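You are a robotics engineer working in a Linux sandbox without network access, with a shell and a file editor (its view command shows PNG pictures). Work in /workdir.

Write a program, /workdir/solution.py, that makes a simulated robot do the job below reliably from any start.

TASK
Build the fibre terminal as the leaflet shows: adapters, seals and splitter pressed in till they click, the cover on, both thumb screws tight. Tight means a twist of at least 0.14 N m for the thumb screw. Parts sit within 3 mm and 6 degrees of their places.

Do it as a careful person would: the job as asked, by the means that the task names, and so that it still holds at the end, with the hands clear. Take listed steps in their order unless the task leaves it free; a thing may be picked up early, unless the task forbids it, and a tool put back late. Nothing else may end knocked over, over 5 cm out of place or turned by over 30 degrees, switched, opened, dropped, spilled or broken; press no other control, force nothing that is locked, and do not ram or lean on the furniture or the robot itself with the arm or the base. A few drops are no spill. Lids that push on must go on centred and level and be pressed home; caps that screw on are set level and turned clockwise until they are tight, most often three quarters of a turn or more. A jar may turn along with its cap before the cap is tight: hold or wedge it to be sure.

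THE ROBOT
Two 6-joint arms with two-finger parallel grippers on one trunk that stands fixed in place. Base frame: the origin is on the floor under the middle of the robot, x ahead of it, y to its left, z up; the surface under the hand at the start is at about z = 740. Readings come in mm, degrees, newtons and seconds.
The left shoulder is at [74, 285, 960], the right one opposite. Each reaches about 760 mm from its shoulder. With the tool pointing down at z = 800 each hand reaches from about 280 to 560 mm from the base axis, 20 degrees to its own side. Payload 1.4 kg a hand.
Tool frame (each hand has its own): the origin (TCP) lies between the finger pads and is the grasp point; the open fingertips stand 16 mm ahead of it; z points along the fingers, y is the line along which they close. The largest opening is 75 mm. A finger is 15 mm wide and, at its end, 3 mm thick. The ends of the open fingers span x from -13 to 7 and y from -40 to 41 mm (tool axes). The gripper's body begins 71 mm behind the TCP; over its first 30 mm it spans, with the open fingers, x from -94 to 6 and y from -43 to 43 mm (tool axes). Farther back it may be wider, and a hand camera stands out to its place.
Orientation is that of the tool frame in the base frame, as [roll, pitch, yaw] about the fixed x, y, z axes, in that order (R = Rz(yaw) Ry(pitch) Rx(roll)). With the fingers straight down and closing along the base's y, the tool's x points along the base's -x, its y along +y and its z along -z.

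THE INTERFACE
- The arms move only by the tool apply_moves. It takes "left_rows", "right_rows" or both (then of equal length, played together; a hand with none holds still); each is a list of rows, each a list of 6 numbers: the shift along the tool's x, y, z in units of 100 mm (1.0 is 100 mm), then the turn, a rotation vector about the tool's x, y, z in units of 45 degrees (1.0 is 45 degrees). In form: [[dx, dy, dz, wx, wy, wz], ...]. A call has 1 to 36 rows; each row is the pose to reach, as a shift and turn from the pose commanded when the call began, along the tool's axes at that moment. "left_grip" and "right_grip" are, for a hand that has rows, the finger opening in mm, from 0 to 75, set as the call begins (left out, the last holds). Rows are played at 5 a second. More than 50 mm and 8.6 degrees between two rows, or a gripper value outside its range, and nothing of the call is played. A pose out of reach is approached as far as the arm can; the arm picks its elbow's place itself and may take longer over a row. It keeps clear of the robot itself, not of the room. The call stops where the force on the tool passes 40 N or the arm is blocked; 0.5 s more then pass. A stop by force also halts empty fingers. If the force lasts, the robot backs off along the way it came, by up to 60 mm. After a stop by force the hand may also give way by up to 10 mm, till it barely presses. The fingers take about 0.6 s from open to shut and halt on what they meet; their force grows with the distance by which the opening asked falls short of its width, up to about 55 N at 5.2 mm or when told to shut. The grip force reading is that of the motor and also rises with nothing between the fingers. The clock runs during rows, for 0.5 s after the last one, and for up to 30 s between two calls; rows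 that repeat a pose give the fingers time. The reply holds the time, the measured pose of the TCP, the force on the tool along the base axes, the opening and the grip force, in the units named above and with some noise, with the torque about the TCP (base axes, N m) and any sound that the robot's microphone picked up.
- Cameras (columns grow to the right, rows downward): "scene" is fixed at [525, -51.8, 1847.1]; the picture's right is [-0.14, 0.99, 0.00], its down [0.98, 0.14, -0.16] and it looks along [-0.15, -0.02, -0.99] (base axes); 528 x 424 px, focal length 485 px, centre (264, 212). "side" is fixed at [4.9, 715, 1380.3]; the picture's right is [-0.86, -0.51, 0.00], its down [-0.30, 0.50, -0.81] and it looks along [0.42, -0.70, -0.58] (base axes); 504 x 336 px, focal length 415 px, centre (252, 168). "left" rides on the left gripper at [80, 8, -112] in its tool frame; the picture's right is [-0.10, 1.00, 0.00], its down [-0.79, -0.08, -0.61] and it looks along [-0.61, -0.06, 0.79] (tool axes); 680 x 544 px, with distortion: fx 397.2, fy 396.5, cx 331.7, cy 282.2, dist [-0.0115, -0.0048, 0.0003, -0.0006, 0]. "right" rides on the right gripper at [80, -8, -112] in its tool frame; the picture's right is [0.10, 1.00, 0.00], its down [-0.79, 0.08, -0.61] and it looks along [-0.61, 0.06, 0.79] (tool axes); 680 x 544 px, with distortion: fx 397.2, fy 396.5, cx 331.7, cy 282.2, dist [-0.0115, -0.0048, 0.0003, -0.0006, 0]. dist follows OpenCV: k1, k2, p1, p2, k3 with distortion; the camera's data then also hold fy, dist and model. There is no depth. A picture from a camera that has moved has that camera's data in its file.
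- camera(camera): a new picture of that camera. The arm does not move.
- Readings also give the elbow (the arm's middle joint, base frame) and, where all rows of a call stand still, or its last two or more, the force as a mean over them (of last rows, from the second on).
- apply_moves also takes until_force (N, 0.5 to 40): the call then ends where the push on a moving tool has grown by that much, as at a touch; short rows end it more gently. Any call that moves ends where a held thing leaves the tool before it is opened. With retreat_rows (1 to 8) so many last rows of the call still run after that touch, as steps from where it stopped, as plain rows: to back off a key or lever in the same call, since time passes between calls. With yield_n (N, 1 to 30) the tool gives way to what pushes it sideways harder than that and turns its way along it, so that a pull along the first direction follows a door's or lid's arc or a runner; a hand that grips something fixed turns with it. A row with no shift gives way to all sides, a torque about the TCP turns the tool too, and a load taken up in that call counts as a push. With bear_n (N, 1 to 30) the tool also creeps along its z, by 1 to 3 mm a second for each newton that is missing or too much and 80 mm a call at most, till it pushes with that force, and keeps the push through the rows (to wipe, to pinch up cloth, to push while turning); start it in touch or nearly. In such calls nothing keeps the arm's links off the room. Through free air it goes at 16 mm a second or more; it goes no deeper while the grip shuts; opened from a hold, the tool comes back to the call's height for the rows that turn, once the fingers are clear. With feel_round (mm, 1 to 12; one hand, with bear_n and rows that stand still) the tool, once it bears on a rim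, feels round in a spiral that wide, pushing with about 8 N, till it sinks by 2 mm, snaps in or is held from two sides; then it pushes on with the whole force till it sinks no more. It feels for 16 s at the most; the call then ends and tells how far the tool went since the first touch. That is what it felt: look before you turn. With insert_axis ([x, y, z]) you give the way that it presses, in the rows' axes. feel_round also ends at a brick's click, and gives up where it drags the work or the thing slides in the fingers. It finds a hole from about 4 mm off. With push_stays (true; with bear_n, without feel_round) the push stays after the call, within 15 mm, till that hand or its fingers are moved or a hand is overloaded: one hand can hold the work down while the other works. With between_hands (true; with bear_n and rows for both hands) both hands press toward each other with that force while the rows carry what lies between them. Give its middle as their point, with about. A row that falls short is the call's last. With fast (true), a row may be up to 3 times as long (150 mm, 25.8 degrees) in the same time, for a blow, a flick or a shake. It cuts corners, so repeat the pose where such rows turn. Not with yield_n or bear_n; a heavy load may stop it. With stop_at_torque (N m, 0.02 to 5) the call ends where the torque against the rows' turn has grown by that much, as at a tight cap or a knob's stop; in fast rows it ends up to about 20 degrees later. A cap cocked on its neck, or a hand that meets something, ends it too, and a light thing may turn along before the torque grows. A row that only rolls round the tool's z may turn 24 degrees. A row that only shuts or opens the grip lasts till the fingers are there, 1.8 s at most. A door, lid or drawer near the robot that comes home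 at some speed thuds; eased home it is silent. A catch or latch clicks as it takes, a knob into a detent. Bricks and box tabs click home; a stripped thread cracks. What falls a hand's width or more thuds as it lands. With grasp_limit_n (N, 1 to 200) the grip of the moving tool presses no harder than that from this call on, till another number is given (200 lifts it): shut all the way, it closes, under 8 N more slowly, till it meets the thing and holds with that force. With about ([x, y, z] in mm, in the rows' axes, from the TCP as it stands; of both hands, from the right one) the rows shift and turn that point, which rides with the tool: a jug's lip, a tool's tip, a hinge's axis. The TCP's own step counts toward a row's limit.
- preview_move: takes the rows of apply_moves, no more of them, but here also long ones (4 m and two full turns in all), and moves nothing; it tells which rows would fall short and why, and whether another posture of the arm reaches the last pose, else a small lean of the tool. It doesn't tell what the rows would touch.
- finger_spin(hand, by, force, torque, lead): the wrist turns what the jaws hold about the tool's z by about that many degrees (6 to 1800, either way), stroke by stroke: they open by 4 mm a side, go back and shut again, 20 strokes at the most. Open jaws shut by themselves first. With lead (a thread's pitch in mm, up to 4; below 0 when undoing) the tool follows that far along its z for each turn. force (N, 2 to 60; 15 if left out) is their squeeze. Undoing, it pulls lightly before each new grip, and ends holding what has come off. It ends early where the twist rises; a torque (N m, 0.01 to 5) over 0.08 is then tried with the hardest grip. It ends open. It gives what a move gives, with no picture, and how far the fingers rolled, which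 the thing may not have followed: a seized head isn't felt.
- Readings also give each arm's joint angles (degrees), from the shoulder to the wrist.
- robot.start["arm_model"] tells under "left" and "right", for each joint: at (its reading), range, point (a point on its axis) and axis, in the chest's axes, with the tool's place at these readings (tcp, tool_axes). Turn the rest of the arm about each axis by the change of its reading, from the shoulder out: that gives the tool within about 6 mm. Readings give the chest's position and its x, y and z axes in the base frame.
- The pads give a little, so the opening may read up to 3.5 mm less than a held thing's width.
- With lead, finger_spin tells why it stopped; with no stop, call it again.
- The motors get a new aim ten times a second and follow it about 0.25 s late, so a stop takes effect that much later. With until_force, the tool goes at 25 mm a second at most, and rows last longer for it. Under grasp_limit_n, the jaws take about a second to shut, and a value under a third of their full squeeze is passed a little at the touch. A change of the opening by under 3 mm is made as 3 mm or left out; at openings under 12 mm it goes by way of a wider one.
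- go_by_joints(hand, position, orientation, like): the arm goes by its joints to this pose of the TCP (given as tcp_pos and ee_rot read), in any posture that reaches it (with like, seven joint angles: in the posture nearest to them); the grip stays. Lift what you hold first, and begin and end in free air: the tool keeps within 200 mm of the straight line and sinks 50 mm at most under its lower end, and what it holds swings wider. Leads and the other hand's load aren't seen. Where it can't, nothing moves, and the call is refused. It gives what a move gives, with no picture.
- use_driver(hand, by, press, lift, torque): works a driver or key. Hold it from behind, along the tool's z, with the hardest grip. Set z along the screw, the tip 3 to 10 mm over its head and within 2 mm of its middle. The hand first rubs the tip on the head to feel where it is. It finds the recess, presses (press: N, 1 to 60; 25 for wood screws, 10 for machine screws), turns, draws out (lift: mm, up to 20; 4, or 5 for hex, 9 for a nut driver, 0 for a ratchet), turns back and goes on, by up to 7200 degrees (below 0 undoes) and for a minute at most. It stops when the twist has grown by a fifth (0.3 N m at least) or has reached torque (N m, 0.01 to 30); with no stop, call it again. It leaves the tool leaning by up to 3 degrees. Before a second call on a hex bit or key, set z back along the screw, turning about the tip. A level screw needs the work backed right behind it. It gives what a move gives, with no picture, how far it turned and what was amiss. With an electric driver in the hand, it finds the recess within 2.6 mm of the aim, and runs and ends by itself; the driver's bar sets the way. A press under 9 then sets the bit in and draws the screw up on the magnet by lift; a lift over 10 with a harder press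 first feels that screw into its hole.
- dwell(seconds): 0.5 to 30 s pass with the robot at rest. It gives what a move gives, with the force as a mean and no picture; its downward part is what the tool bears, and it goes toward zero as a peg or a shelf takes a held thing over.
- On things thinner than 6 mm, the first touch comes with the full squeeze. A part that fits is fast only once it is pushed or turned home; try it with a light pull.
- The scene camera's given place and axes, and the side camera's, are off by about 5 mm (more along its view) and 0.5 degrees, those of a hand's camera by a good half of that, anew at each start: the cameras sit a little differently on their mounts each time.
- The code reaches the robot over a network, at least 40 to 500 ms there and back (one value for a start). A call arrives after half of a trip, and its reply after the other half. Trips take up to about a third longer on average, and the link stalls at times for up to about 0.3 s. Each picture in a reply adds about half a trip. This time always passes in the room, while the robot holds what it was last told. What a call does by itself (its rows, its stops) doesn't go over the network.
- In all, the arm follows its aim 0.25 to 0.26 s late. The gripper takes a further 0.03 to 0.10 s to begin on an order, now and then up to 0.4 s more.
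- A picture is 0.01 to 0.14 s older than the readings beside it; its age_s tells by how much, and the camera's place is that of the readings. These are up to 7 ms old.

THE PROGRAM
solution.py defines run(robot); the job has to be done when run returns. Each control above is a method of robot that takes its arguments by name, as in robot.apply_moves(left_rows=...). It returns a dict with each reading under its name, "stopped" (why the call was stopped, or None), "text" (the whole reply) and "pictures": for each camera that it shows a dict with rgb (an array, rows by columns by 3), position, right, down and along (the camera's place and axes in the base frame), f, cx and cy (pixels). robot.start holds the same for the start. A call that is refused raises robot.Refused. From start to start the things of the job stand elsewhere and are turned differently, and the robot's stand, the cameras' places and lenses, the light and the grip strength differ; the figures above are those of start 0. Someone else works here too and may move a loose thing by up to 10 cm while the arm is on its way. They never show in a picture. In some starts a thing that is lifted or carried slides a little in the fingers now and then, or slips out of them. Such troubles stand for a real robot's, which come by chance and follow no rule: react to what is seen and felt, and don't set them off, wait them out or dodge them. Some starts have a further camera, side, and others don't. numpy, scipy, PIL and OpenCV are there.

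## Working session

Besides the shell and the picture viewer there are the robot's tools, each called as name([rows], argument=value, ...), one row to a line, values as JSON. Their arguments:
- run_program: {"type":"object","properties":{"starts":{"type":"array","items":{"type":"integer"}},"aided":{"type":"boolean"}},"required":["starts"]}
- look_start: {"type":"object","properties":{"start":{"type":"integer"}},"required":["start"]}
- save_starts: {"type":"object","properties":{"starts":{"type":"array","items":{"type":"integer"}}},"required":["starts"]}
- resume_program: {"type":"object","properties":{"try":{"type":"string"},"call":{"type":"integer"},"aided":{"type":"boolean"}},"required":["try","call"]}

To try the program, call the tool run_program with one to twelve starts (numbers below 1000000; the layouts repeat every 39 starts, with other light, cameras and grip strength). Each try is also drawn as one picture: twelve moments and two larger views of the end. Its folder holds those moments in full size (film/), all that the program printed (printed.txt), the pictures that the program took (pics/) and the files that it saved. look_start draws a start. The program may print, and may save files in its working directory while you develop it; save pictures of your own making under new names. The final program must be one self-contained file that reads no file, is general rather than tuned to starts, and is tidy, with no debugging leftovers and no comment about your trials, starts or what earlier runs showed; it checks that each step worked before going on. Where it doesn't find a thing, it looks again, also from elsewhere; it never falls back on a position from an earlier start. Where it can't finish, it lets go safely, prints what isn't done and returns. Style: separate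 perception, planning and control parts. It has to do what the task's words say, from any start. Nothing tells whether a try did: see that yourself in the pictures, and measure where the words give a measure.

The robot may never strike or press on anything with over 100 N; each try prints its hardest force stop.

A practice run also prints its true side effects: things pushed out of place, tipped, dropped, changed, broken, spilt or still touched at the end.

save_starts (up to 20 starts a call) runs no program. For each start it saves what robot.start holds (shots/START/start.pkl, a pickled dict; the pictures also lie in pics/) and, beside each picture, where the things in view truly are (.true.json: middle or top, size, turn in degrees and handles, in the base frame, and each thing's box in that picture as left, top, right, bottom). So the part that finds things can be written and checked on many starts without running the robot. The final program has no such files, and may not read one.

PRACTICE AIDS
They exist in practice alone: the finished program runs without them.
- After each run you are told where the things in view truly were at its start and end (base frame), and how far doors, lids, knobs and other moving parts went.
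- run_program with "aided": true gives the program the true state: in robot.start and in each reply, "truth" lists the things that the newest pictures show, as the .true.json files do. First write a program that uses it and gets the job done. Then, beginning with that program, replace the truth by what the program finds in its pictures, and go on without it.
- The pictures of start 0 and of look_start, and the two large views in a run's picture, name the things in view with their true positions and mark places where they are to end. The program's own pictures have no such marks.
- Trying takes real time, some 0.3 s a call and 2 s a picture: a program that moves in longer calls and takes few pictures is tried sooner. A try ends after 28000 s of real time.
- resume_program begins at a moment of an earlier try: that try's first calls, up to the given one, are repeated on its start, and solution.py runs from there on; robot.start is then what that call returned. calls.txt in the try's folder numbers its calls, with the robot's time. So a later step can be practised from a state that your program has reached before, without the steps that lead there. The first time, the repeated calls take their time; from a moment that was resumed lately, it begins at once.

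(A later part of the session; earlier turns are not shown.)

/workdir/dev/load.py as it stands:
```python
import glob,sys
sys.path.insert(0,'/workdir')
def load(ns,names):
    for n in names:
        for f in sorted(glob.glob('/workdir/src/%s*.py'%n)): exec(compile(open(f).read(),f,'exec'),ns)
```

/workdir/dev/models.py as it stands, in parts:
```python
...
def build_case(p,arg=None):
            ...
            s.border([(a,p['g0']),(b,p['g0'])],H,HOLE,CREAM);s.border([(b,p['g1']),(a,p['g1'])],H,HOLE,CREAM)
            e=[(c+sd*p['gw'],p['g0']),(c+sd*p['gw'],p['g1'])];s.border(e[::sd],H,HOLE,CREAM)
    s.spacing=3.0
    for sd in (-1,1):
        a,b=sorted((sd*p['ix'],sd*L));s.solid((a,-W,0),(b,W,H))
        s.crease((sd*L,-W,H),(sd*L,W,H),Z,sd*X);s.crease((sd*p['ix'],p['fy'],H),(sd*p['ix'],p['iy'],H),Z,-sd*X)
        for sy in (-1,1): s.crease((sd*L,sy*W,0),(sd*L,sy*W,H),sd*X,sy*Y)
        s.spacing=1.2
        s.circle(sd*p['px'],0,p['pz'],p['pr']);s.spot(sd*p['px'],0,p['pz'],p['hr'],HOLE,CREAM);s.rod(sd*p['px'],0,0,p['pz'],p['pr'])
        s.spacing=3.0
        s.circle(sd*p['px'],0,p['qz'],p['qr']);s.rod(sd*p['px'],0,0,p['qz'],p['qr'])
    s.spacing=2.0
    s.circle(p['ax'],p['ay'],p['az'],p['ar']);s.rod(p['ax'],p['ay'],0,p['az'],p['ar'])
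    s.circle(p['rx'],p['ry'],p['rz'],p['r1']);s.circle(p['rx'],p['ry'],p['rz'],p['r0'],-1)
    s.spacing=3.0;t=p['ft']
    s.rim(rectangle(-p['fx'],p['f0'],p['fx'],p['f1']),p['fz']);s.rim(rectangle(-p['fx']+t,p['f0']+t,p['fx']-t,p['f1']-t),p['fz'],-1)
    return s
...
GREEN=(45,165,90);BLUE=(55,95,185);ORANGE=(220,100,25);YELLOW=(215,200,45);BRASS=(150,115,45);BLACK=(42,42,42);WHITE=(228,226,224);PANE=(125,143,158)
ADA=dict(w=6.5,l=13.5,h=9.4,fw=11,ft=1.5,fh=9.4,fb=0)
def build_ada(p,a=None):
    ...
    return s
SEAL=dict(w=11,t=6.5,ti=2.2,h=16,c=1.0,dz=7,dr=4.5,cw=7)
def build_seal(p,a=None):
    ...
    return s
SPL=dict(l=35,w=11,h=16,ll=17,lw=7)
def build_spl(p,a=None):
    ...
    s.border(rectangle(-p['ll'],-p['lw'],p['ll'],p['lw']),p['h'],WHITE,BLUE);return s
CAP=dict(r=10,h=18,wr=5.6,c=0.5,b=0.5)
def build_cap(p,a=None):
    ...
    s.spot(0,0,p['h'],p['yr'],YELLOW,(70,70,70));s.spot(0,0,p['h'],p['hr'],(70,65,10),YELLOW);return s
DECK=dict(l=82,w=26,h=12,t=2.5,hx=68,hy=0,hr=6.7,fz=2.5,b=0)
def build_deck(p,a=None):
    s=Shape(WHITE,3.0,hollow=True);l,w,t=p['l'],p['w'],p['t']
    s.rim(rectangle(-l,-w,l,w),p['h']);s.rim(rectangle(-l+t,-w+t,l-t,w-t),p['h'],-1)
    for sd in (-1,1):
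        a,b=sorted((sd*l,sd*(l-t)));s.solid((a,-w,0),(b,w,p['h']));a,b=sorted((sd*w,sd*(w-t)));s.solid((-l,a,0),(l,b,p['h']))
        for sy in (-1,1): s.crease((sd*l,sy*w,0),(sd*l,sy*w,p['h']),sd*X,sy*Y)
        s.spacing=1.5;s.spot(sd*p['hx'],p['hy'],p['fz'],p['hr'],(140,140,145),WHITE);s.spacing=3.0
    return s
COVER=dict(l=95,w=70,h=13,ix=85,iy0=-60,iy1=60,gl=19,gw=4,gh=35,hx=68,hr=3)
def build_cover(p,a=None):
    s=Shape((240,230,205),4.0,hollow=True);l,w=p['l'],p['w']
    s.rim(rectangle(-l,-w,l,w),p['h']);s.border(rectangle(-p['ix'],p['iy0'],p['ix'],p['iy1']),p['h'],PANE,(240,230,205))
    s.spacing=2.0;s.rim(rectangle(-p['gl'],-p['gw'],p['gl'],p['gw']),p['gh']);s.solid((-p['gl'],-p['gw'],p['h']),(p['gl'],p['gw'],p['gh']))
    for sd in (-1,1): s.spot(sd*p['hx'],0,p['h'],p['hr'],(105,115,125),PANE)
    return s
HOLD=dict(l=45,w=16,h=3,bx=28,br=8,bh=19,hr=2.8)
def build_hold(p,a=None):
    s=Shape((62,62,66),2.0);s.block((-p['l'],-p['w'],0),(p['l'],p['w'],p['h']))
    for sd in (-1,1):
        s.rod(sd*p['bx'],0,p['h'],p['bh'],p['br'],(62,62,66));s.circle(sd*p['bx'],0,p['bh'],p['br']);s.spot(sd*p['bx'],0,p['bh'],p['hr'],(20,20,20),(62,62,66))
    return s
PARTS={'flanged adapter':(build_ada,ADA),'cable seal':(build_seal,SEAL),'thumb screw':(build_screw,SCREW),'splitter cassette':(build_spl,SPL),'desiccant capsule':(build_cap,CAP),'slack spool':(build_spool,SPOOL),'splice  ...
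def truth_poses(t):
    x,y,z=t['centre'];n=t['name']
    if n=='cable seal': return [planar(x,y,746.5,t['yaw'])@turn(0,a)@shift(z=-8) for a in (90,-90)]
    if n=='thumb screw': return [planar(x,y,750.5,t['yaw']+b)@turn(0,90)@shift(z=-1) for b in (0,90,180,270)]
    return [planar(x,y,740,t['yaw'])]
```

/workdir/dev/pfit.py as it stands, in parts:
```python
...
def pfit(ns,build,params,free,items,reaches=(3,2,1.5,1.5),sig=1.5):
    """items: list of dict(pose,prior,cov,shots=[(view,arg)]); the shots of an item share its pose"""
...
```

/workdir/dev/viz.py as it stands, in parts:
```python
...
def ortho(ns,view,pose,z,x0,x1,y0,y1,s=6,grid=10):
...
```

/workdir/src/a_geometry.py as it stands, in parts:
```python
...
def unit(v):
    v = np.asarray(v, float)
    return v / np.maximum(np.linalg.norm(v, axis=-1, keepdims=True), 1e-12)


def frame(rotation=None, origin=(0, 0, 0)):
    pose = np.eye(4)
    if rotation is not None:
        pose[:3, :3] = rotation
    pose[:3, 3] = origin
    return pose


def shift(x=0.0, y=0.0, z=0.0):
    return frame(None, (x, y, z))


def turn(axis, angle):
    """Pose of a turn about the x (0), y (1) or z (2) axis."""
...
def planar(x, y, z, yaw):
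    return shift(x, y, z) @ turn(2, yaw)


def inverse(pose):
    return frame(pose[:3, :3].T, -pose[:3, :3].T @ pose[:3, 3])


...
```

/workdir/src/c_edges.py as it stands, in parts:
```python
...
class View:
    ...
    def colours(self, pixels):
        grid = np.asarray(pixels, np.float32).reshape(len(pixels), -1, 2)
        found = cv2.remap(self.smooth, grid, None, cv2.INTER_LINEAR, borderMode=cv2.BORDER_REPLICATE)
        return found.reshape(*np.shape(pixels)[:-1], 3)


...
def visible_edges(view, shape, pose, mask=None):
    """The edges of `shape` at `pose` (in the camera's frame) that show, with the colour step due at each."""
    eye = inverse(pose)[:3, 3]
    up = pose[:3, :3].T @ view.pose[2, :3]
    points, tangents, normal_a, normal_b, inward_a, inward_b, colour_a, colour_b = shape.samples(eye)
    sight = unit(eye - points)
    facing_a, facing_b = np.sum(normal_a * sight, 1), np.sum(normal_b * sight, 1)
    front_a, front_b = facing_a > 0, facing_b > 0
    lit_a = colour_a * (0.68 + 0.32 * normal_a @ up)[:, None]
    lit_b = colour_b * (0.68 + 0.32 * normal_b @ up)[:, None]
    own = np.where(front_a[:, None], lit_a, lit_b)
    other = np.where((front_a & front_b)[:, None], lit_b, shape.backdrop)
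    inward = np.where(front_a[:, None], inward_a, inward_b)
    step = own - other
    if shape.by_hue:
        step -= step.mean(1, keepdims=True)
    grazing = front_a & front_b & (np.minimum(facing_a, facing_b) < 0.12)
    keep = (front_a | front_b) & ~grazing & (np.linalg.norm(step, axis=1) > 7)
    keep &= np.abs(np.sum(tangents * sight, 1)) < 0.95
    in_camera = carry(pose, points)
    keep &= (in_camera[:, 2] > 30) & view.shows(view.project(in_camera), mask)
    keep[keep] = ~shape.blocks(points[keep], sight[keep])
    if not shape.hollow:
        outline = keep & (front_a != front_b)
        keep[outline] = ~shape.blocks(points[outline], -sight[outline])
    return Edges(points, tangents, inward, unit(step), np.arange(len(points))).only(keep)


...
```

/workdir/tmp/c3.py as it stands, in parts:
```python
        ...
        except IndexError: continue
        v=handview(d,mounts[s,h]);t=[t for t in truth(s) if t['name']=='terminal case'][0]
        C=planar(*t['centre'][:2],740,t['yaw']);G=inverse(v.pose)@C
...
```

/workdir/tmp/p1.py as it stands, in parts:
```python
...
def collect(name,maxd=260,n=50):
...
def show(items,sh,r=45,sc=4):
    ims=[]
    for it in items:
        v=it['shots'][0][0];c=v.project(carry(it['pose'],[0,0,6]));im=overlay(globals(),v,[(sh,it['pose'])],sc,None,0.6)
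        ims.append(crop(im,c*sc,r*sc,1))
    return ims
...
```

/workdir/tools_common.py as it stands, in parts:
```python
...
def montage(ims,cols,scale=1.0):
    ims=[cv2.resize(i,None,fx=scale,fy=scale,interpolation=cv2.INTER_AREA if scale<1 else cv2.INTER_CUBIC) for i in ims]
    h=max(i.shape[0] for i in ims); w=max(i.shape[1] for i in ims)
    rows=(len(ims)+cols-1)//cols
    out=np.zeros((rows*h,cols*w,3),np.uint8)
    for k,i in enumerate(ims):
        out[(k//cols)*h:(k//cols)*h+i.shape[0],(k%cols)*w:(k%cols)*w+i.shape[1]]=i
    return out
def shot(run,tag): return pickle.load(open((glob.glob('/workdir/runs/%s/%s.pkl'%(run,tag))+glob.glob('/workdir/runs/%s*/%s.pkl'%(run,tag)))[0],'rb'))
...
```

View /workdir/tmp/a.png

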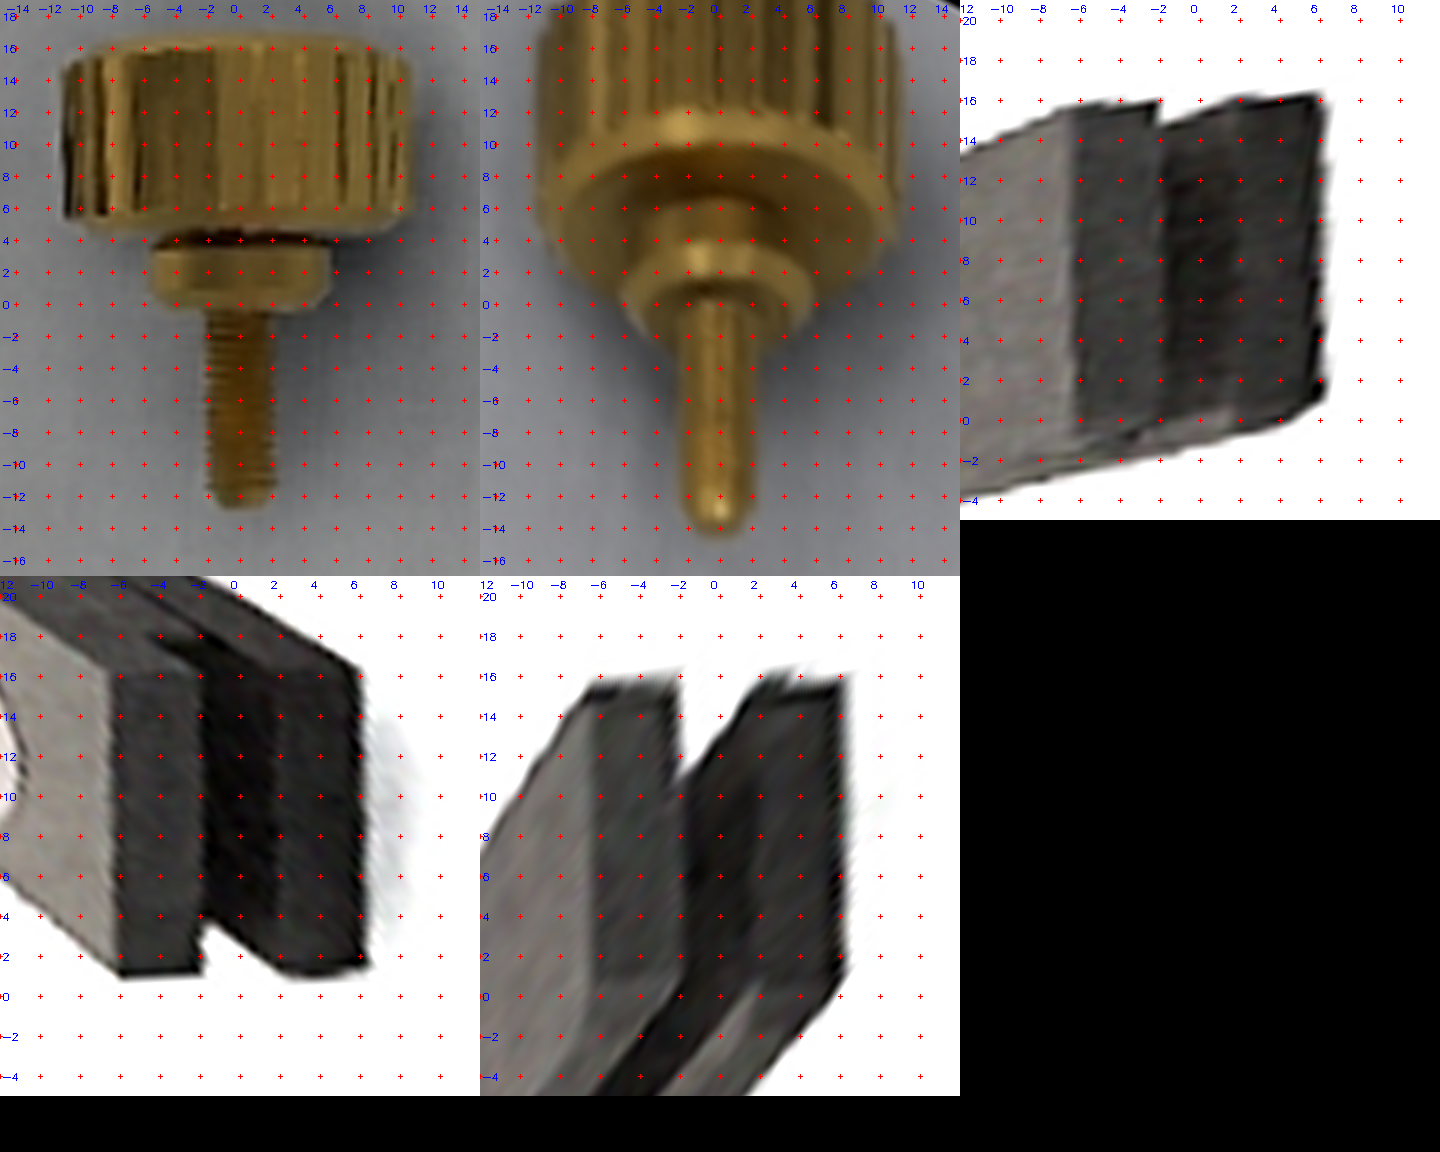

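```bash
cd /workdir; cat > src/b_shape.py <<'E'
# =============================================================================
# Shapes: edges to look for, and the solids that hide them
# =============================================================================

TABLE_COLOUR = (145, 148, 156)


class Shape:
    """Edge samples of a thing in its own frame.

    by_hue: only changes of hue count. creases: edges between two faces in view count.
    hollow: edges that are seen against the thing's own inside count.
    """

    def __init__(self, colour, spacing, by_hue=False, creases=True, hollow=False):
        self.colour, self.spacing = colour, spacing
        self.by_hue, self.creases, self.hollow = by_hue, creases, hollow
        self.runs, self.boxes, self.rods, self.outlines = [], [], [], []
        self.table = None

    def _add(self, points, *columns):
        columns = [np.broadcast_to(np.asarray(c, float), points.shape) for c in columns]
        self.runs.append(np.stack([points, *columns]))

    def _edge(self, points, tangents, normal_a, normal_b):
        cos = np.sum(normal_a * normal_b, -1, keepdims=True)
        self._add(points, tangents, normal_a, normal_b, unit(cos * normal_a - normal_b),
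                  unit(cos * normal_b - normal_a), self.colour, self.colour)

    def _line(self, start, end):
        start, end = np.array(start, float), np.array(end, float)
        count = max(1, round(np.linalg.norm(end - start) / self.spacing))
        return start + np.outer((np.arange(count) + 0.5) / count, end - start), unit(end - start)

    def _round(self, radius):
        count = 4 * max(3, round(radius * 1.6 / self.spacing))
        angles = (np.arange(count) + 0.5) * 2 * np.pi / count
        return np.c_[np.cos(angles), np.sin(angles), np.zeros(count)]

    def crease(self, start, end, normal_a, normal_b):
        """A straight convex edge between two faces."""
        self._edge(*self._line(start, end), unit(normal_a), unit(normal_b))

    def rim(self, corners, height, outward=1):
        """The edges of a top face along an anticlockwise path; outward is -1 round an opening."""
        for a, b in zip(corners, corners[1:]):
            self.crease((*a, height), (*b, height), Z, outward * unit([b[1] - a[1], a[0] - b[0], 0]))

    def border(self, corners, height, inside, outside):
        """A change of colour on a top face, round an anticlockwise path."""
        for a, b in zip(corners, corners[1:]):
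            points, tangent = self._line((*a, height), (*b, height))
            self._add(points, tangent, Z, Z, np.cross(Z, tangent), -np.cross(Z, tangent), inside, outside)

    def circle(self, x, y, height, radius, outward=1):
        """The round edge of a top face; outward is -1 round an opening."""
        radial = self._round(radius)
        self._edge(np.array([x, y, height]) + radius * radial, np.cross(Z, radial), Z, outward * radial)

    def spot(self, face, radius, inside, outside):
        """A round change of colour about the z axis of the frame `face`."""
        radial, normal = self._round(radius) @ face[:3, :3].T, face[:3, 2]
        self._add(face[:3, 3] + radius * radial, np.cross(normal, radial), normal, normal,
                  -radial, radial, inside, outside)

    def solid(self, low, high):
        self.boxes.append((low, high))

    def rod(self, x, y, bottom, top, radius):
        self.rods.append((x, y, bottom, top, radius))

    def prism(self, layers):
        """A convex solid with its edges, from upright rectangles (z, x0, y0, x1, y1), lowest first."""
        rings = [np.array([(*corner, z) for corner in rectangle(*box)], float) for z, *box in layers]
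        sides = [unit(np.cross(low[1:] - low[:-1], high[:-1] - low[:-1])) for low, high in zip(rings, rings[1:])]
        faces = [np.tile(-Z, (4, 1)), *sides, np.tile(Z, (4, 1))]
        for level, k in itertools.product(range(len(rings)), range(4)):
            self.crease(rings[level][k], rings[level][k + 1], faces[level + 1][k], faces[level][k])
            if level:
                self.crease(rings[level - 1][k], rings[level][k], faces[level][k], faces[level][k - 1])
        self.solid(np.min(rings, (0, 1)), np.max(rings, (0, 1)))

    def block(self, low, high):
        self.prism([(z, *low[:2], *high[:2]) for z in (low[2], high[2])])

    def lathe(self, profile, x=0.0, y=0.0):
        """A convex round solid with its edges, from (radius, z) pairs, lowest first."""
        slopes = [(0, -1), *((b[1] - a[1], a[0] - b[0]) for a, b in zip(profile, profile[1:])), (0, 1)]
        for (radius, z), below, above in zip(profile, slopes, slopes[1:]):
            radial = self._round(radius)
            normals = [unit(out * radial + up * Z) for out, up in (above, below)]
            self._edge(np.array([x, y, z]) + radius * radial, np.cross(Z, radial), *normals)
        for (radius, bottom), (next_radius, top) in zip(profile, profile[1:]):
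            self.rod(x, y, bottom, top, min(radius, next_radius))
            if radius == next_radius:
                self.outlines.append((x, y, bottom, top, radius))

    def samples(self, eye):
        """Points, tangents, both faces' normals, both inward directions and both colours."""
        if self.table is None:
            self.table = np.concatenate(self.runs, 1)
        parts = [self.table]
        for x, y, bottom, top, radius in self.outlines:
            away = np.array([eye[0] - x, eye[1] - y, 0])
            cos = min(radius / max(np.linalg.norm(away), 1e-6), 1.0)
            for side in (-1, 1):
                radial = cos * unit(away) + side * np.sqrt(1 - cos ** 2) * np.cross(Z, unit(away))
                points = self._line((x, y, bottom), (x, y, top))[0] + radius * radial
                columns = (Z, unit(away), -unit(away), -radial, -radial, self.colour, self.colour)
                parts.append(np.stack([points, *(np.broadcast_to(c, points.shape) for c in columns)]))
        return np.concatenate(parts, 1)

    def blocks(self, points, rays, skin=0.25):
        """Which rays from these points run into the shape's own solids."""
        rays = np.where(np.abs(rays) < 1e-6, 1e-6, rays)
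        hit = np.zeros(len(points), bool)
        if self.boxes:
            boxes = np.array(self.boxes, float)
            a = (boxes[:, 0] + skin - points[:, None]) / rays[:, None]
            b = (boxes[:, 1] - skin - points[:, None]) / rays[:, None]
            hit |= np.any(np.maximum(np.minimum(a, b).max(2), 1.0) < np.maximum(a, b).min(2), 1)
        for x, y, bottom, top, radius in self.rods:
            offset, flat = points[:, :2] - [x, y], np.sum(rays[:, :2] ** 2, 1)
            nearest = -np.sum(offset * rays[:, :2], 1) / flat
            inside = nearest ** 2 - (np.sum(offset ** 2, 1) - (radius - skin) ** 2) / flat
            half = np.sqrt(np.maximum(inside, 0))
            a, b = (bottom + skin - points[:, 2]) / rays[:, 2], (top - skin - points[:, 2]) / rays[:, 2]
            enter = np.maximum(np.maximum(nearest - half, np.minimum(a, b)), 1.0)
            hit |= enter < np.minimum(nearest + half, np.maximum(a, b))
        return hit


def rectangle(x0, y0, x1, y1):
    return [(x0, y0), (x1, y0), (x1, y1), (x0, y1), (x0, y0)]
E
python - <<'E'
import re
s=open('/workdir/src/c_edges.py').read()
s=s.replace("lit_b, shape.backdrop)","lit_b, TABLE_COLOUR)")
s=s.replace('''    keep &= np.abs(np.sum(tangents''','''    if not shape.creases:
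        keep &= (front_a != front_b) | np.all(normal_a == normal_b, 1)
    keep &= np.abs(np.sum(tangents''')
open('/workdir/src/c_edges.py','w').write(s)
s=open('/workdir/dev/models.py').read()
s=s.replace("s.spot(sd*p['px'],0,p['pz'],","s.spot(shift(sd*p['px'],0,p['pz']),")
a=s.index("SEAL=dict");b=s.index("SPL=dict")
s=s[:a]+'''SEAL=dict(w=11,t=6.5,ti=1.9,h=16,c=1.2,ci=1.2,cx=1.2,dz=7.8,dr=5,cw=7,b=0)
def build_seal(p,a=None):
    s=Shape(BLACK,1.0,creases=False);w,t,ti,c=p['w'],p['t'],p['ti'],p['c']
    for lo,hi in ((ti,t),(-t,-ti)):
        s.prism([(p['b'],-w+p['cx'],lo+p['ci'],w-p['cx'],hi-p['ci']),(c,-w,lo,w,hi),(p['h'],-w,lo,w,hi)])
    s.solid((-p['cw'],-3,1),(p['cw'],3,p['h']))
    for sd in (-1,1): s.spot(shift(0,sd*t,p['dz'])@turn(0,-90*sd),p['dr'],(70,70,70),BLACK)
    return s
SCREW=dict(hr=10.9,h0=4,h1=16,cr=5.5,c0=0,sr=2,s0=-14,ch=1.1,cc=1,sc=0.7)
def build_screw(p,a=None):
    s=Shape(BRASS,1.0,by_hue=True,creases=False);r,c=p['hr'],p['ch']
    s.lathe([(r-c,p['h0']),(r,p['h0']+c),(r,p['h1']-c),(r-c,p['h1'])])
    s.lathe([(p['cr']-p['cc'],p['c0']),(p['cr'],p['c0']+p['cc']),(p['cr'],p['h0']+0.5)])
    s.lathe([(p['sr']-p['sc'],p['s0']),(p['sr'],p['s0']+p['sc']),(p['sr'],0.5)])
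    return s
'''+s[b:]
a=s.index("CAP=dict");b=s.index("DECK=dict")
s=s[:a]+'''CAP=dict(r=10,h=18,wr=5.5,c=1,b=1)
def build_cap(p,a=None):
    s=Shape(ORANGE,1.2,by_hue=True,creases=False);r=p['r'];s.lathe([(r-p['b'],0),(r,p['b']),(r,p['h']-p['c']),(r-p['c'],p['h'])])
    s.spot(shift(z=p['h']),p['wr'],WHITE,ORANGE);return s
SPOOL=dict(r=21.5,h=18,yr=17.2,hr=4.6,b=0,f=2)
def build_spool(p,a=None):
    s=Shape((60,60,60),2.0,creases=False);r=p['r'];s.lathe([(r,0),(r,p['f'])]);s.lathe([(r,p['h']-p['f']),(r,p['h'])]);s.rod(0,0,0,p['h'],r)
    s.spot(shift(z=p['h']),p['yr'],YELLOW,(70,70,70));return s
'''+s[b:]
s=s.replace("s.spot(sd*p['hx'],p['hy'],p['fz'],","s.spot(shift(sd*p['hx'],p['hy'],p['fz']),").replace("s.spot(sd*p['hx'],0,p['h'],","s.spot(shift(sd*p['hx'],0,p['h']),")
s=s.replace("s.rod(sd*p['bx'],0,p['h'],p['bh'],p['br'],(62,62,66));s.circle(sd*p['bx'],0,p['bh'],p['br']);s.spot(sd*p['bx'],0,p['bh'],","s.lathe([(p['br'],p['h']),(p['br'],p['bh'])],sd*p['bx']);s.spot(shift(sd*p['bx'],0,p['bh']),")
s=s.replace("for b in (0,90,180,270)]","for b in (0,)]").replace("ADA=dict(w=6.5,l=13.5,h=9.4,fw=11,ft=1.5,fh=9.4,fb=0)","ADA=dict(w=6.5,l=13.7,h=9.3,fw=10.8,ft=1.45,fh=9.0,fb=0)")
open('/workdir/dev/models.py','w').write(s)
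E
cat > tmp/p3.py <<'E'
exec(open('tmp/p1.py').read().split("if __name__")[0])
import tools_common
_t={}
def truth(s):
    if s not in _t:
        _t[s]=shot('009_start%d'%s,'scene')['truth']
    return _t[s]
ims=[];R={}
for name,fix,r,maxd in (('cable seal',['cw','h'],45,280),('thumb screw',['h1'],45,280),('desiccant capsule',['h'],40,300),('slack spool',['b','h','hr'],60,330),('splice deck',['b','h','l'],200,420),('terminal cover',['gh','l'],240,480),('screw holder',[],120,300)):
    build,P=PARTS[name];items=collect(name,maxd);print(name,len(items),np.round([it['q'] for it in items],2))
    if name in ('cable seal',): print([(it['k'],round(it['alt'][-1]-it['alt'][-2],2)) for it in items]);items=[it for it in items if it['k']==0]
    items=[it for it in items if it['q']>np.median([i['q'] for i in items])*0.7]
    R[name]=P=pfit(globals(),build,P,[k for k in P if k not in fix],items,(5,4,3,2,2,1.5,1.5) if r>100 else (2,2,1.5,1.5),1.5)
    ims+=show([items[0],items[-1],items[-2]],build(P),r,180/r)
cv2.imwrite('tmp/a.png',montage(ims,6,0.9))
E
time python tmp/p3.py
```

```text
cable seal 42 [0.86 0.89 0.89 0.96 0.93 0.93 0.93 0.96 0.96 0.87 0.92 0.95 0.92 0.95
 0.91 0.97 0.94 0.91 0.94 0.94 0.92 0.95 0.94 0.97 0.92 0.98 0.92 0.94
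 0.94 0.93 0.96 0.95 0.95 0.95 0.97 0.95 0.95 0.95 0.94 0.97 0.9  0.96]
[(0, 0.08), (0, 0.13), (0, 0.2), (0, 0.1), (0, 0.1), (0, 0.17), (0, 0.15), (0, 0.09), (0, 0.17), (0, 0.07), (0, 0.2), (0, 0.11), (0, 0.13), (0, 0.16), (0, 0.04), (0, 0.07), (0, 0.08), (0, 0.17), (0, 0.17), (0, 0.16), (0, 0.06), (0, 0.1), (0, 0.06), (0, 0.15), (0, 0.12), (0, 0.04), (0, 0.14), (0, 0.16), (0, 0.06), (0, 0.06), (0, 0.09), (0, 0.11), (0, 0.08), (0, 0.1), (0, 0.11), (0, 0.05), (0, 0.09), (0, 0.18), (0, 0.09), (0, 0.09), (0, 0.06), (0, 0.09)]
reach 2 quality 0.937 mad 0.168 step 0.43
reach 2 quality 0.972 mad 0.110 step 0.08
reach 1.5 quality 0.973 mad 0.105 step 0.03
reach 1.5 quality 0.973 mad 0.106 step 0.01
w=10.92(0.01) t=6.65(0.03) ti=1.84(0.06) c=0.69(0.08) ci=1.40(0.25) cx=1.05(0.15) dz=7.58(0.02) dr=5.00(0.01) b=-0.46(0.04)
thumb screw 30 [0.57 0.6  0.72 0.72 0.76 0.72 0.69 0.81 0.7  0.88 0.72 0.73 0.67 0.73
 0.71 0.78 0.82 0.59 0.76 0.71 0.71 0.65 0.82 0.64 0.81 0.71 0.74 0.8
 0.74 0.68]
reach 2 quality 0.721 mad 0.422 step 0.51
reach 2 quality 0.864 mad 0.252 step 0.35
reach 1.5 quality 0.892 mad 0.214 step 0.14
reach 1.5 quality 0.895 mad 0.214 step 0.05
hr=11.40(0.02) h0=4.44(0.09) cr=5.73(0.05) c0=-0.79(0.10) sr=2.17(0.02) s0=-14.05(0.13) ch=1.46(0.07) cc=1.22(0.15) sc=1.71(0.20)
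desiccant capsule 7 [0.97 0.97 0.97 0.89 0.91 0.96 0.94]
reach 2 quality 0.944 mad 0.112 step 0.11
reach 2 quality 0.962 mad 0.085 step 0.02
reach 1.5 quality 0.962 mad 0.088 step 0.01
reach 1.5 quality 0.963 mad 0.085 step 0.00
r=9.90(0.03) wr=5.58(0.03) c=0.96(0.11) b=0.88(0.13)
slack spool 14 [0.56 0.5  0.43 0.88 0.6  0.56 0.49 0.86 0.65 0.52 0.73 0.57 0.73 0.92]
reach 2 quality 0.644 mad 0.502 step 1.33
reach 2 quality 0.876 mad 0.183 step 0.91
reach 1.5 quality 0.955 mad 0.070 step 0.26
reach 1.5 quality 0.956 mad 0.068 step 0.05
r=22.49(0.03) yr=18.02(0.03) f=1.89(0.60)
splice deck 8 [0.89 0.81 0.86 0.89 0.71 0.85 0.36 0.8 ]
reach 5 quality 0.827 mad 0.343 step 0.91
reach 4 quality 0.881 mad 0.244 step 0.09
reach 3 quality 0.893 mad 0.194 step 0.12
reach 2 quality 0.916 mad 0.149 step 0.06
reach 2 quality 0.927 mad 0.129 step 0.02
reach 1.5 quality 0.930 mad 0.127 step 0.01
reach 1.5 quality 0.929 mad 0.124 step 0.00
w=26.05(0.04) t=3.02(0.03) hx=67.96(0.05) hy=-0.01(0.05) hr=6.78(0.03) fz=3.57(0.08)
terminal cover 14 [0.92 0.91 0.76 0.79 0.88 0.81 0.9  0.88 0.94 0.82 0.85 0.82 0.82 0.83]
reach 5 quality 0.848 mad 0.160 step 0.99
reach 4 quality 0.883 mad 0.143 step 0.09
reach 3 quality 0.882 mad 0.147 step 0.04
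reach 2 quality 0.883 mad 0.143 step 0.05
reach 2 quality 0.884 mad 0.134 step 0.04
reach 1.5 quality 0.886 mad 0.129 step 0.03
reach 1.5 quality 0.886 mad 0.126 step 0.02
w=70.03(0.06) h=12.10(0.06) ix=85.04(0.03) iy0=-60.12(0.06) iy1=60.11(0.06) gl=19.14(0.08) gw=4.30(0.04) hx=67.56(0.11) hr=2.90(0.08)
screw holder 52 [0.62 0.71 0.84 0.81 0.78 0.81 0.82 0.7  0.81 0.74 0.77 0.76 0.83 0.82
 0.72 0.62 0.81 0.8  0.76 0.58 0.71 0.73 0.62 0.68 0.81 0.58 0.55 0.59
 0.68 0.73 0.56 0.63 0.58 0.61 0.62 0.75 0.74 0.63 0.66 0.79 0.56 0.71
 0.7  0.63 0.69 0.58 0.78 0.6  0.57 0.73 0.62 0.65]
reach 5 quality 0.683 mad 0.264 step 1.39
reach 4 quality 0.784 mad 0.286 step 0.37
reach 3 quality 0.825 mad 0.268 step 0.15
reach 2 quality 0.834 mad 0.238 step 0.26
reach 2 quality 0.841 mad 0.194 step 0.20
reach 1.5 quality 0.845 mad 0.171 step 0.15
reach 1.5 quality 0.845 mad 0.149 step 0.09
l=45.18(0.03) w=16.03(0.01) h=2.38(0.05) bx=26.18(0.02) br=7.89(0.02) bh=18.00(0.05) hr=2.93(0.01)
real	0m16.865s
user	0m16.121s
sys	0m0.996s
```

View /workdir/tmp/a.png

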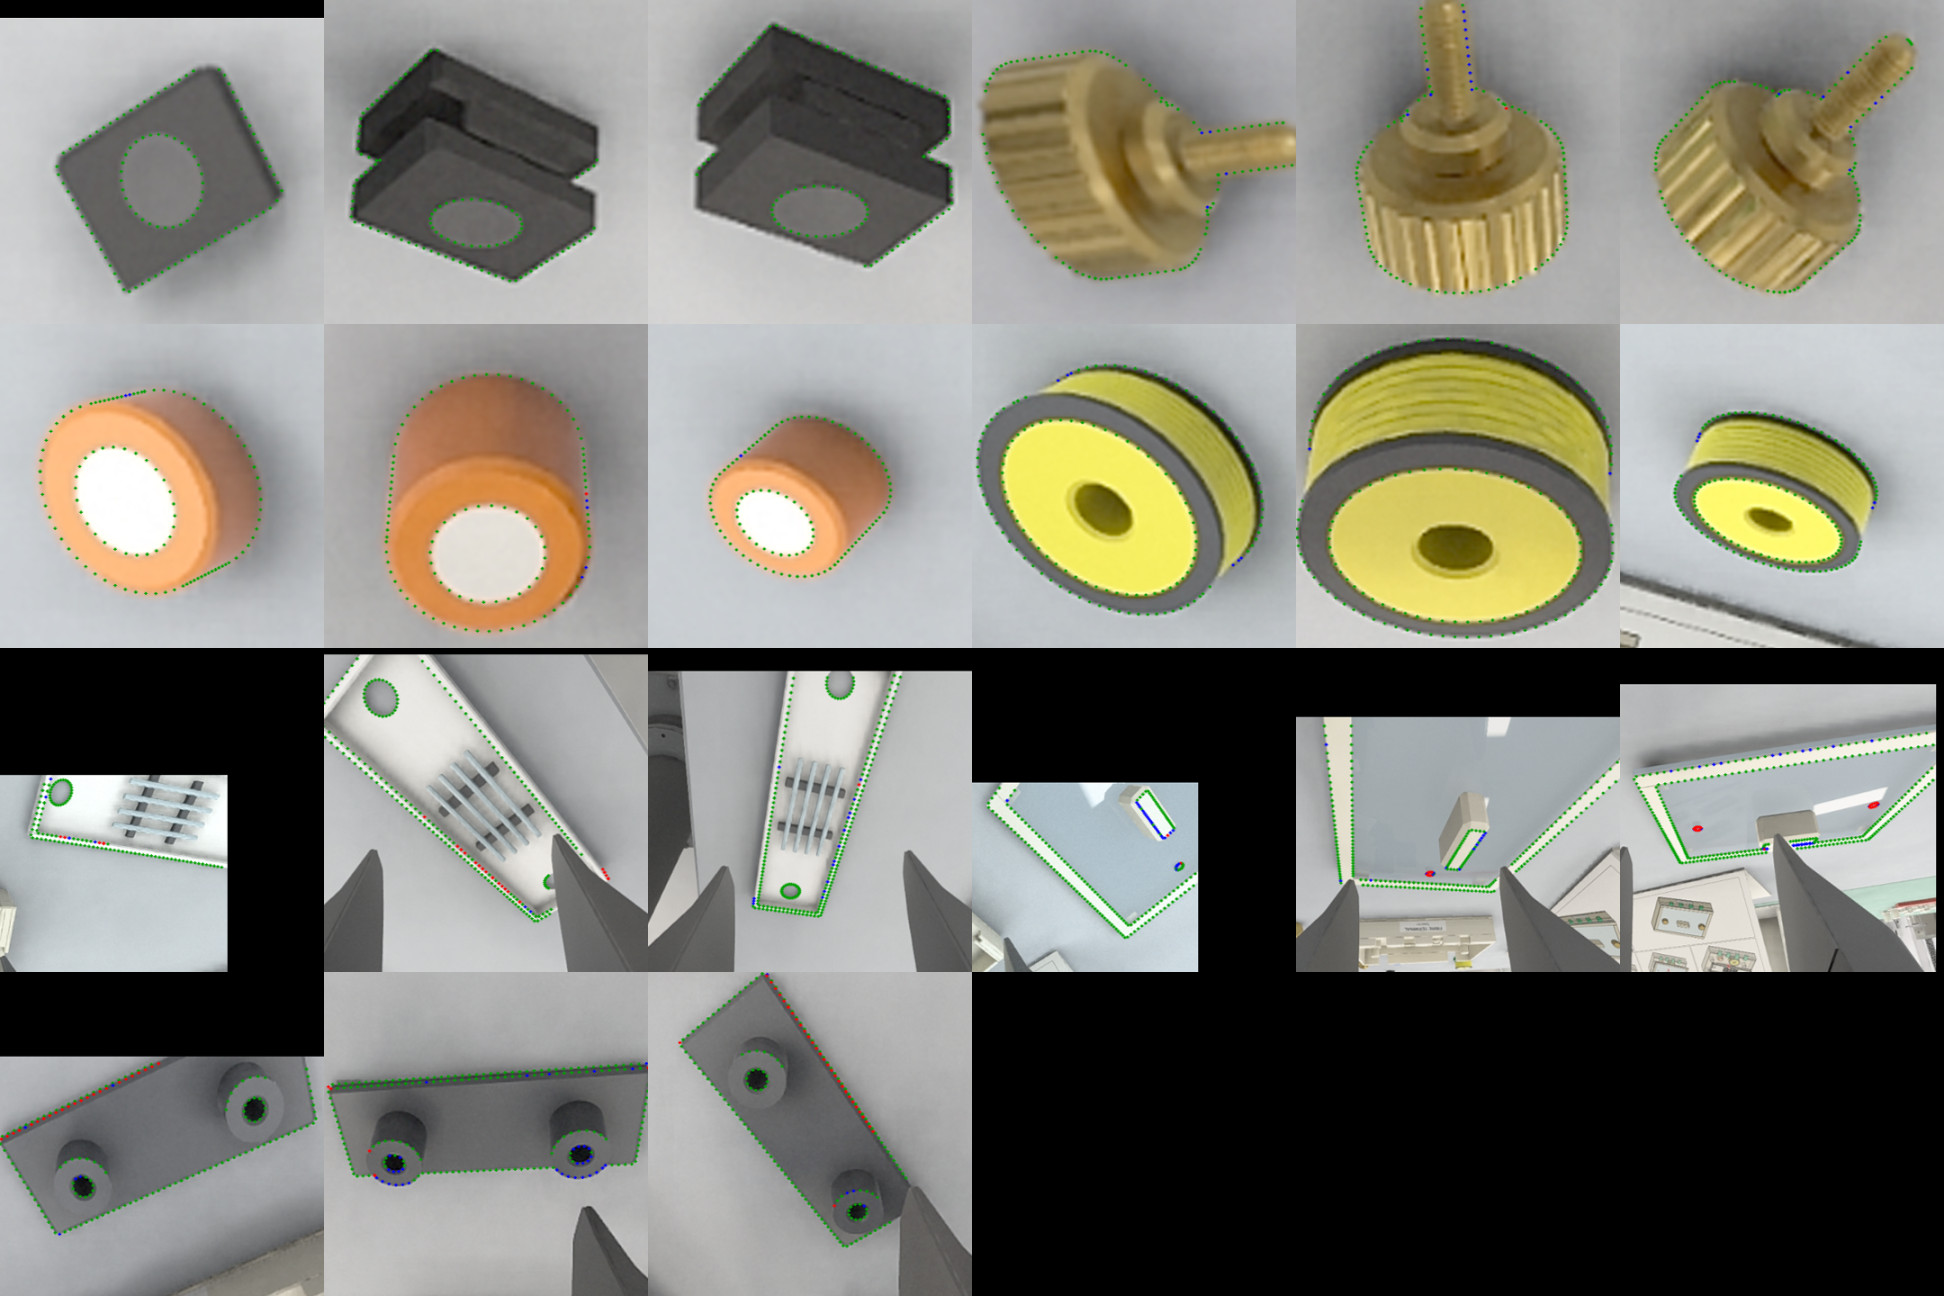

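```bash
cd /workdir; python - <<'E'
s=open('/workdir/dev/models.py').read()
s=s.replace("SEAL=dict(w=11,t=6.5,ti=1.9,h=16,c=1.2,ci=1.2,cx=1.2,dz=7.8,dr=5,cw=7,b=0)","SEAL=dict(w=10.92,t=6.65,ti=1.85,h=16.45,c=1.15,ci=1.2,cx=1.1,dz=8.03,dr=5,cw=7,b=0)")
s=s.replace("SCREW=dict(hr=10.9,h0=4,h1=16,cr=5.5,c0=0,sr=2,s0=-14,ch=1.1,cc=1,sc=0.7)","SCREW=dict(hr=11.4,h0=4.4,h1=16,cr=5.7,c0=-0.6,sr=2.15,s0=-14,ch=1.45,cc=1.2,sc=1.3)")
s=s.replace("SPOOL=dict(r=21.5,h=18,yr=17.2","SPOOL=dict(r=22.5,h=18,yr=18").replace("SPL=dict(l=35,w=11,h=16,ll=17,lw=7)","SPL=dict(l=35,w=11,h=15.5,ll=18.05,lw=7.05)")
s=s.replace("DECK=dict(l=82,w=26,h=12,t=2.5,hx=68,hy=0,hr=6.7,fz=2.5,b=0)","DECK=dict(l=82,w=26,h=12,t=3,hx=68,hy=0,hr=6.8,fz=3.5,b=0)")
s=s.replace("COVER=dict(l=95,w=70,h=13,","COVER=dict(l=95,w=70,h=12.1,").replace("HOLD=dict(l=45,w=16,h=3,bx=28,br=8,bh=19,hr=2.8)","HOLD=dict(l=45,w=16,h=3,bx=26,br=8,bh=18.7,hr=2.9)")
open('/workdir/dev/models.py','w').write(s)
E
cat > tmp/p4.py <<'E'
exec(open('tmp/p1.py').read().split("if __name__")[0])
items=collect('terminal cover',1)
ims=[]
for it in items:
    v=it['shots'][0][0];print(it['q'],inverse(it['pose'])[:3,3].round())
for k,z in ((0,8),(2,8),(1,8),(3,8)):
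    it=items[k];v=it['shots'][0][0];v.rgb=(v.rgb-90)*1.8
    ims.append(ortho(globals(),v,it['pose'],z,-100,100,-75,75,4.5))
cv2.imwrite('tmp/a.png',montage(ims,2))
E
python tmp/p4.py
```

```text
0.8213767156598445 [  62. -102.  214.]
0.8668497627496028 [167. -40. 208.]
0.8211543572802248 [-29. -22. 213.]
0.8572272412682996 [  51. -190.  114.]
0.8695452179581086 [-117.  -54.  115.]
```

View /workdir/tmp/a.png

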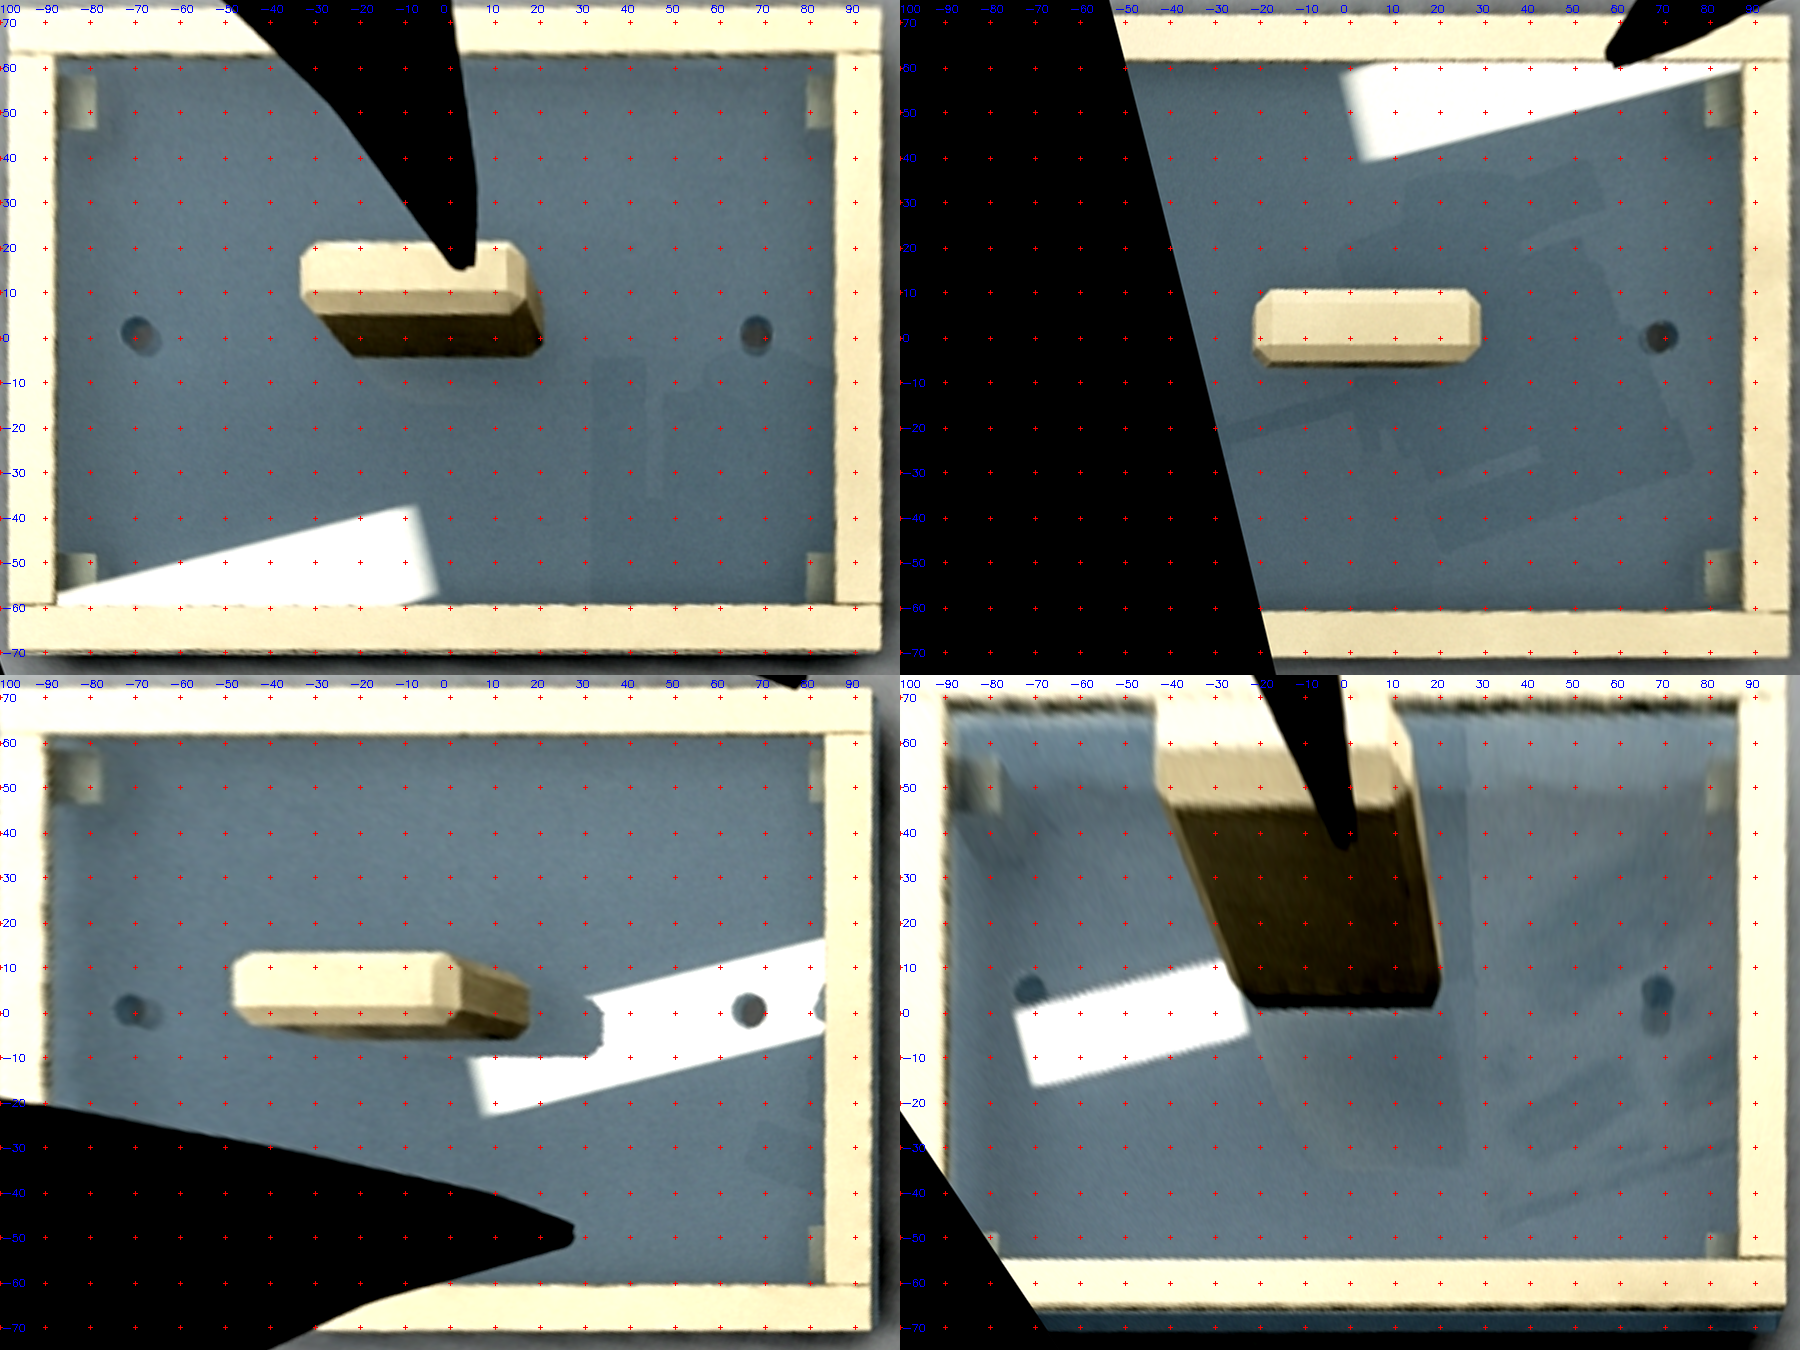

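```bash
cd /workdir
cat > tmp/l1.py <<'E'
import sys; sys.path.insert(0,'/workdir')
from tools_common import *
COL={'terminal case':(90,140,160),'flanged adapter':(0,160,0),'cable seal':(0,0,0),'thumb screw':(0,120,200),'splitter cassette':(220,60,0),'desiccant capsule':(0,80,255),'slack spool':(0,210,230),'splice deck':(170,170,170),'terminal cover':(200,160,120),'screw holder':(90,0,90),'leaflet':(200,200,255)}
ims=[];S=0.3
for s in range(39):
    im=np.full((int(700*S),int(1060*S),3),255,np.uint8);P=lambda x,y:(int((530-y)*S),int((860-x)*S))
    for y in (300,-300):
        for r,c in ((520,(200,220,200)),(640,(230,230,230))): cv2.circle(im,P(60,y),int(r*S),c,1)
    for t in truth(s):
        if t['name'] not in COL: continue
        a=np.radians(t['yaw']);R=np.array([[np.cos(a),-np.sin(a)],[np.sin(a),np.cos(a)]]);l,w=np.array(t['size'][:2])/2
        pts=np.array([P(*(R@p+t['centre'][:2])) for p in ([-l,-w],[l,-w],[l,w],[-l,w])]);cv2.fillConvexPoly(im,pts,COL[t['name']])
        if t['name']=='terminal case': cv2.line(im,tuple(pts[0]),tuple(pts[1]),(0,160,0),2)
        if t['name']=='screw holder': cv2.line(im,P(t['centre'][0]-70,530),P(t['centre'][0]-70,-530),(150,150,150),1)
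    cv2.putText(im,str(s),(3,14),0,0.5,(0,0,255));cv2.rectangle(im,(0,0),(im.shape[1]-1,im.shape[0]-1),(0,0,0));ims.append(im)
cv2.imwrite('tmp/a.png',montage(ims,6))
E
python tmp/l1.py
```

```text
(no output)
```

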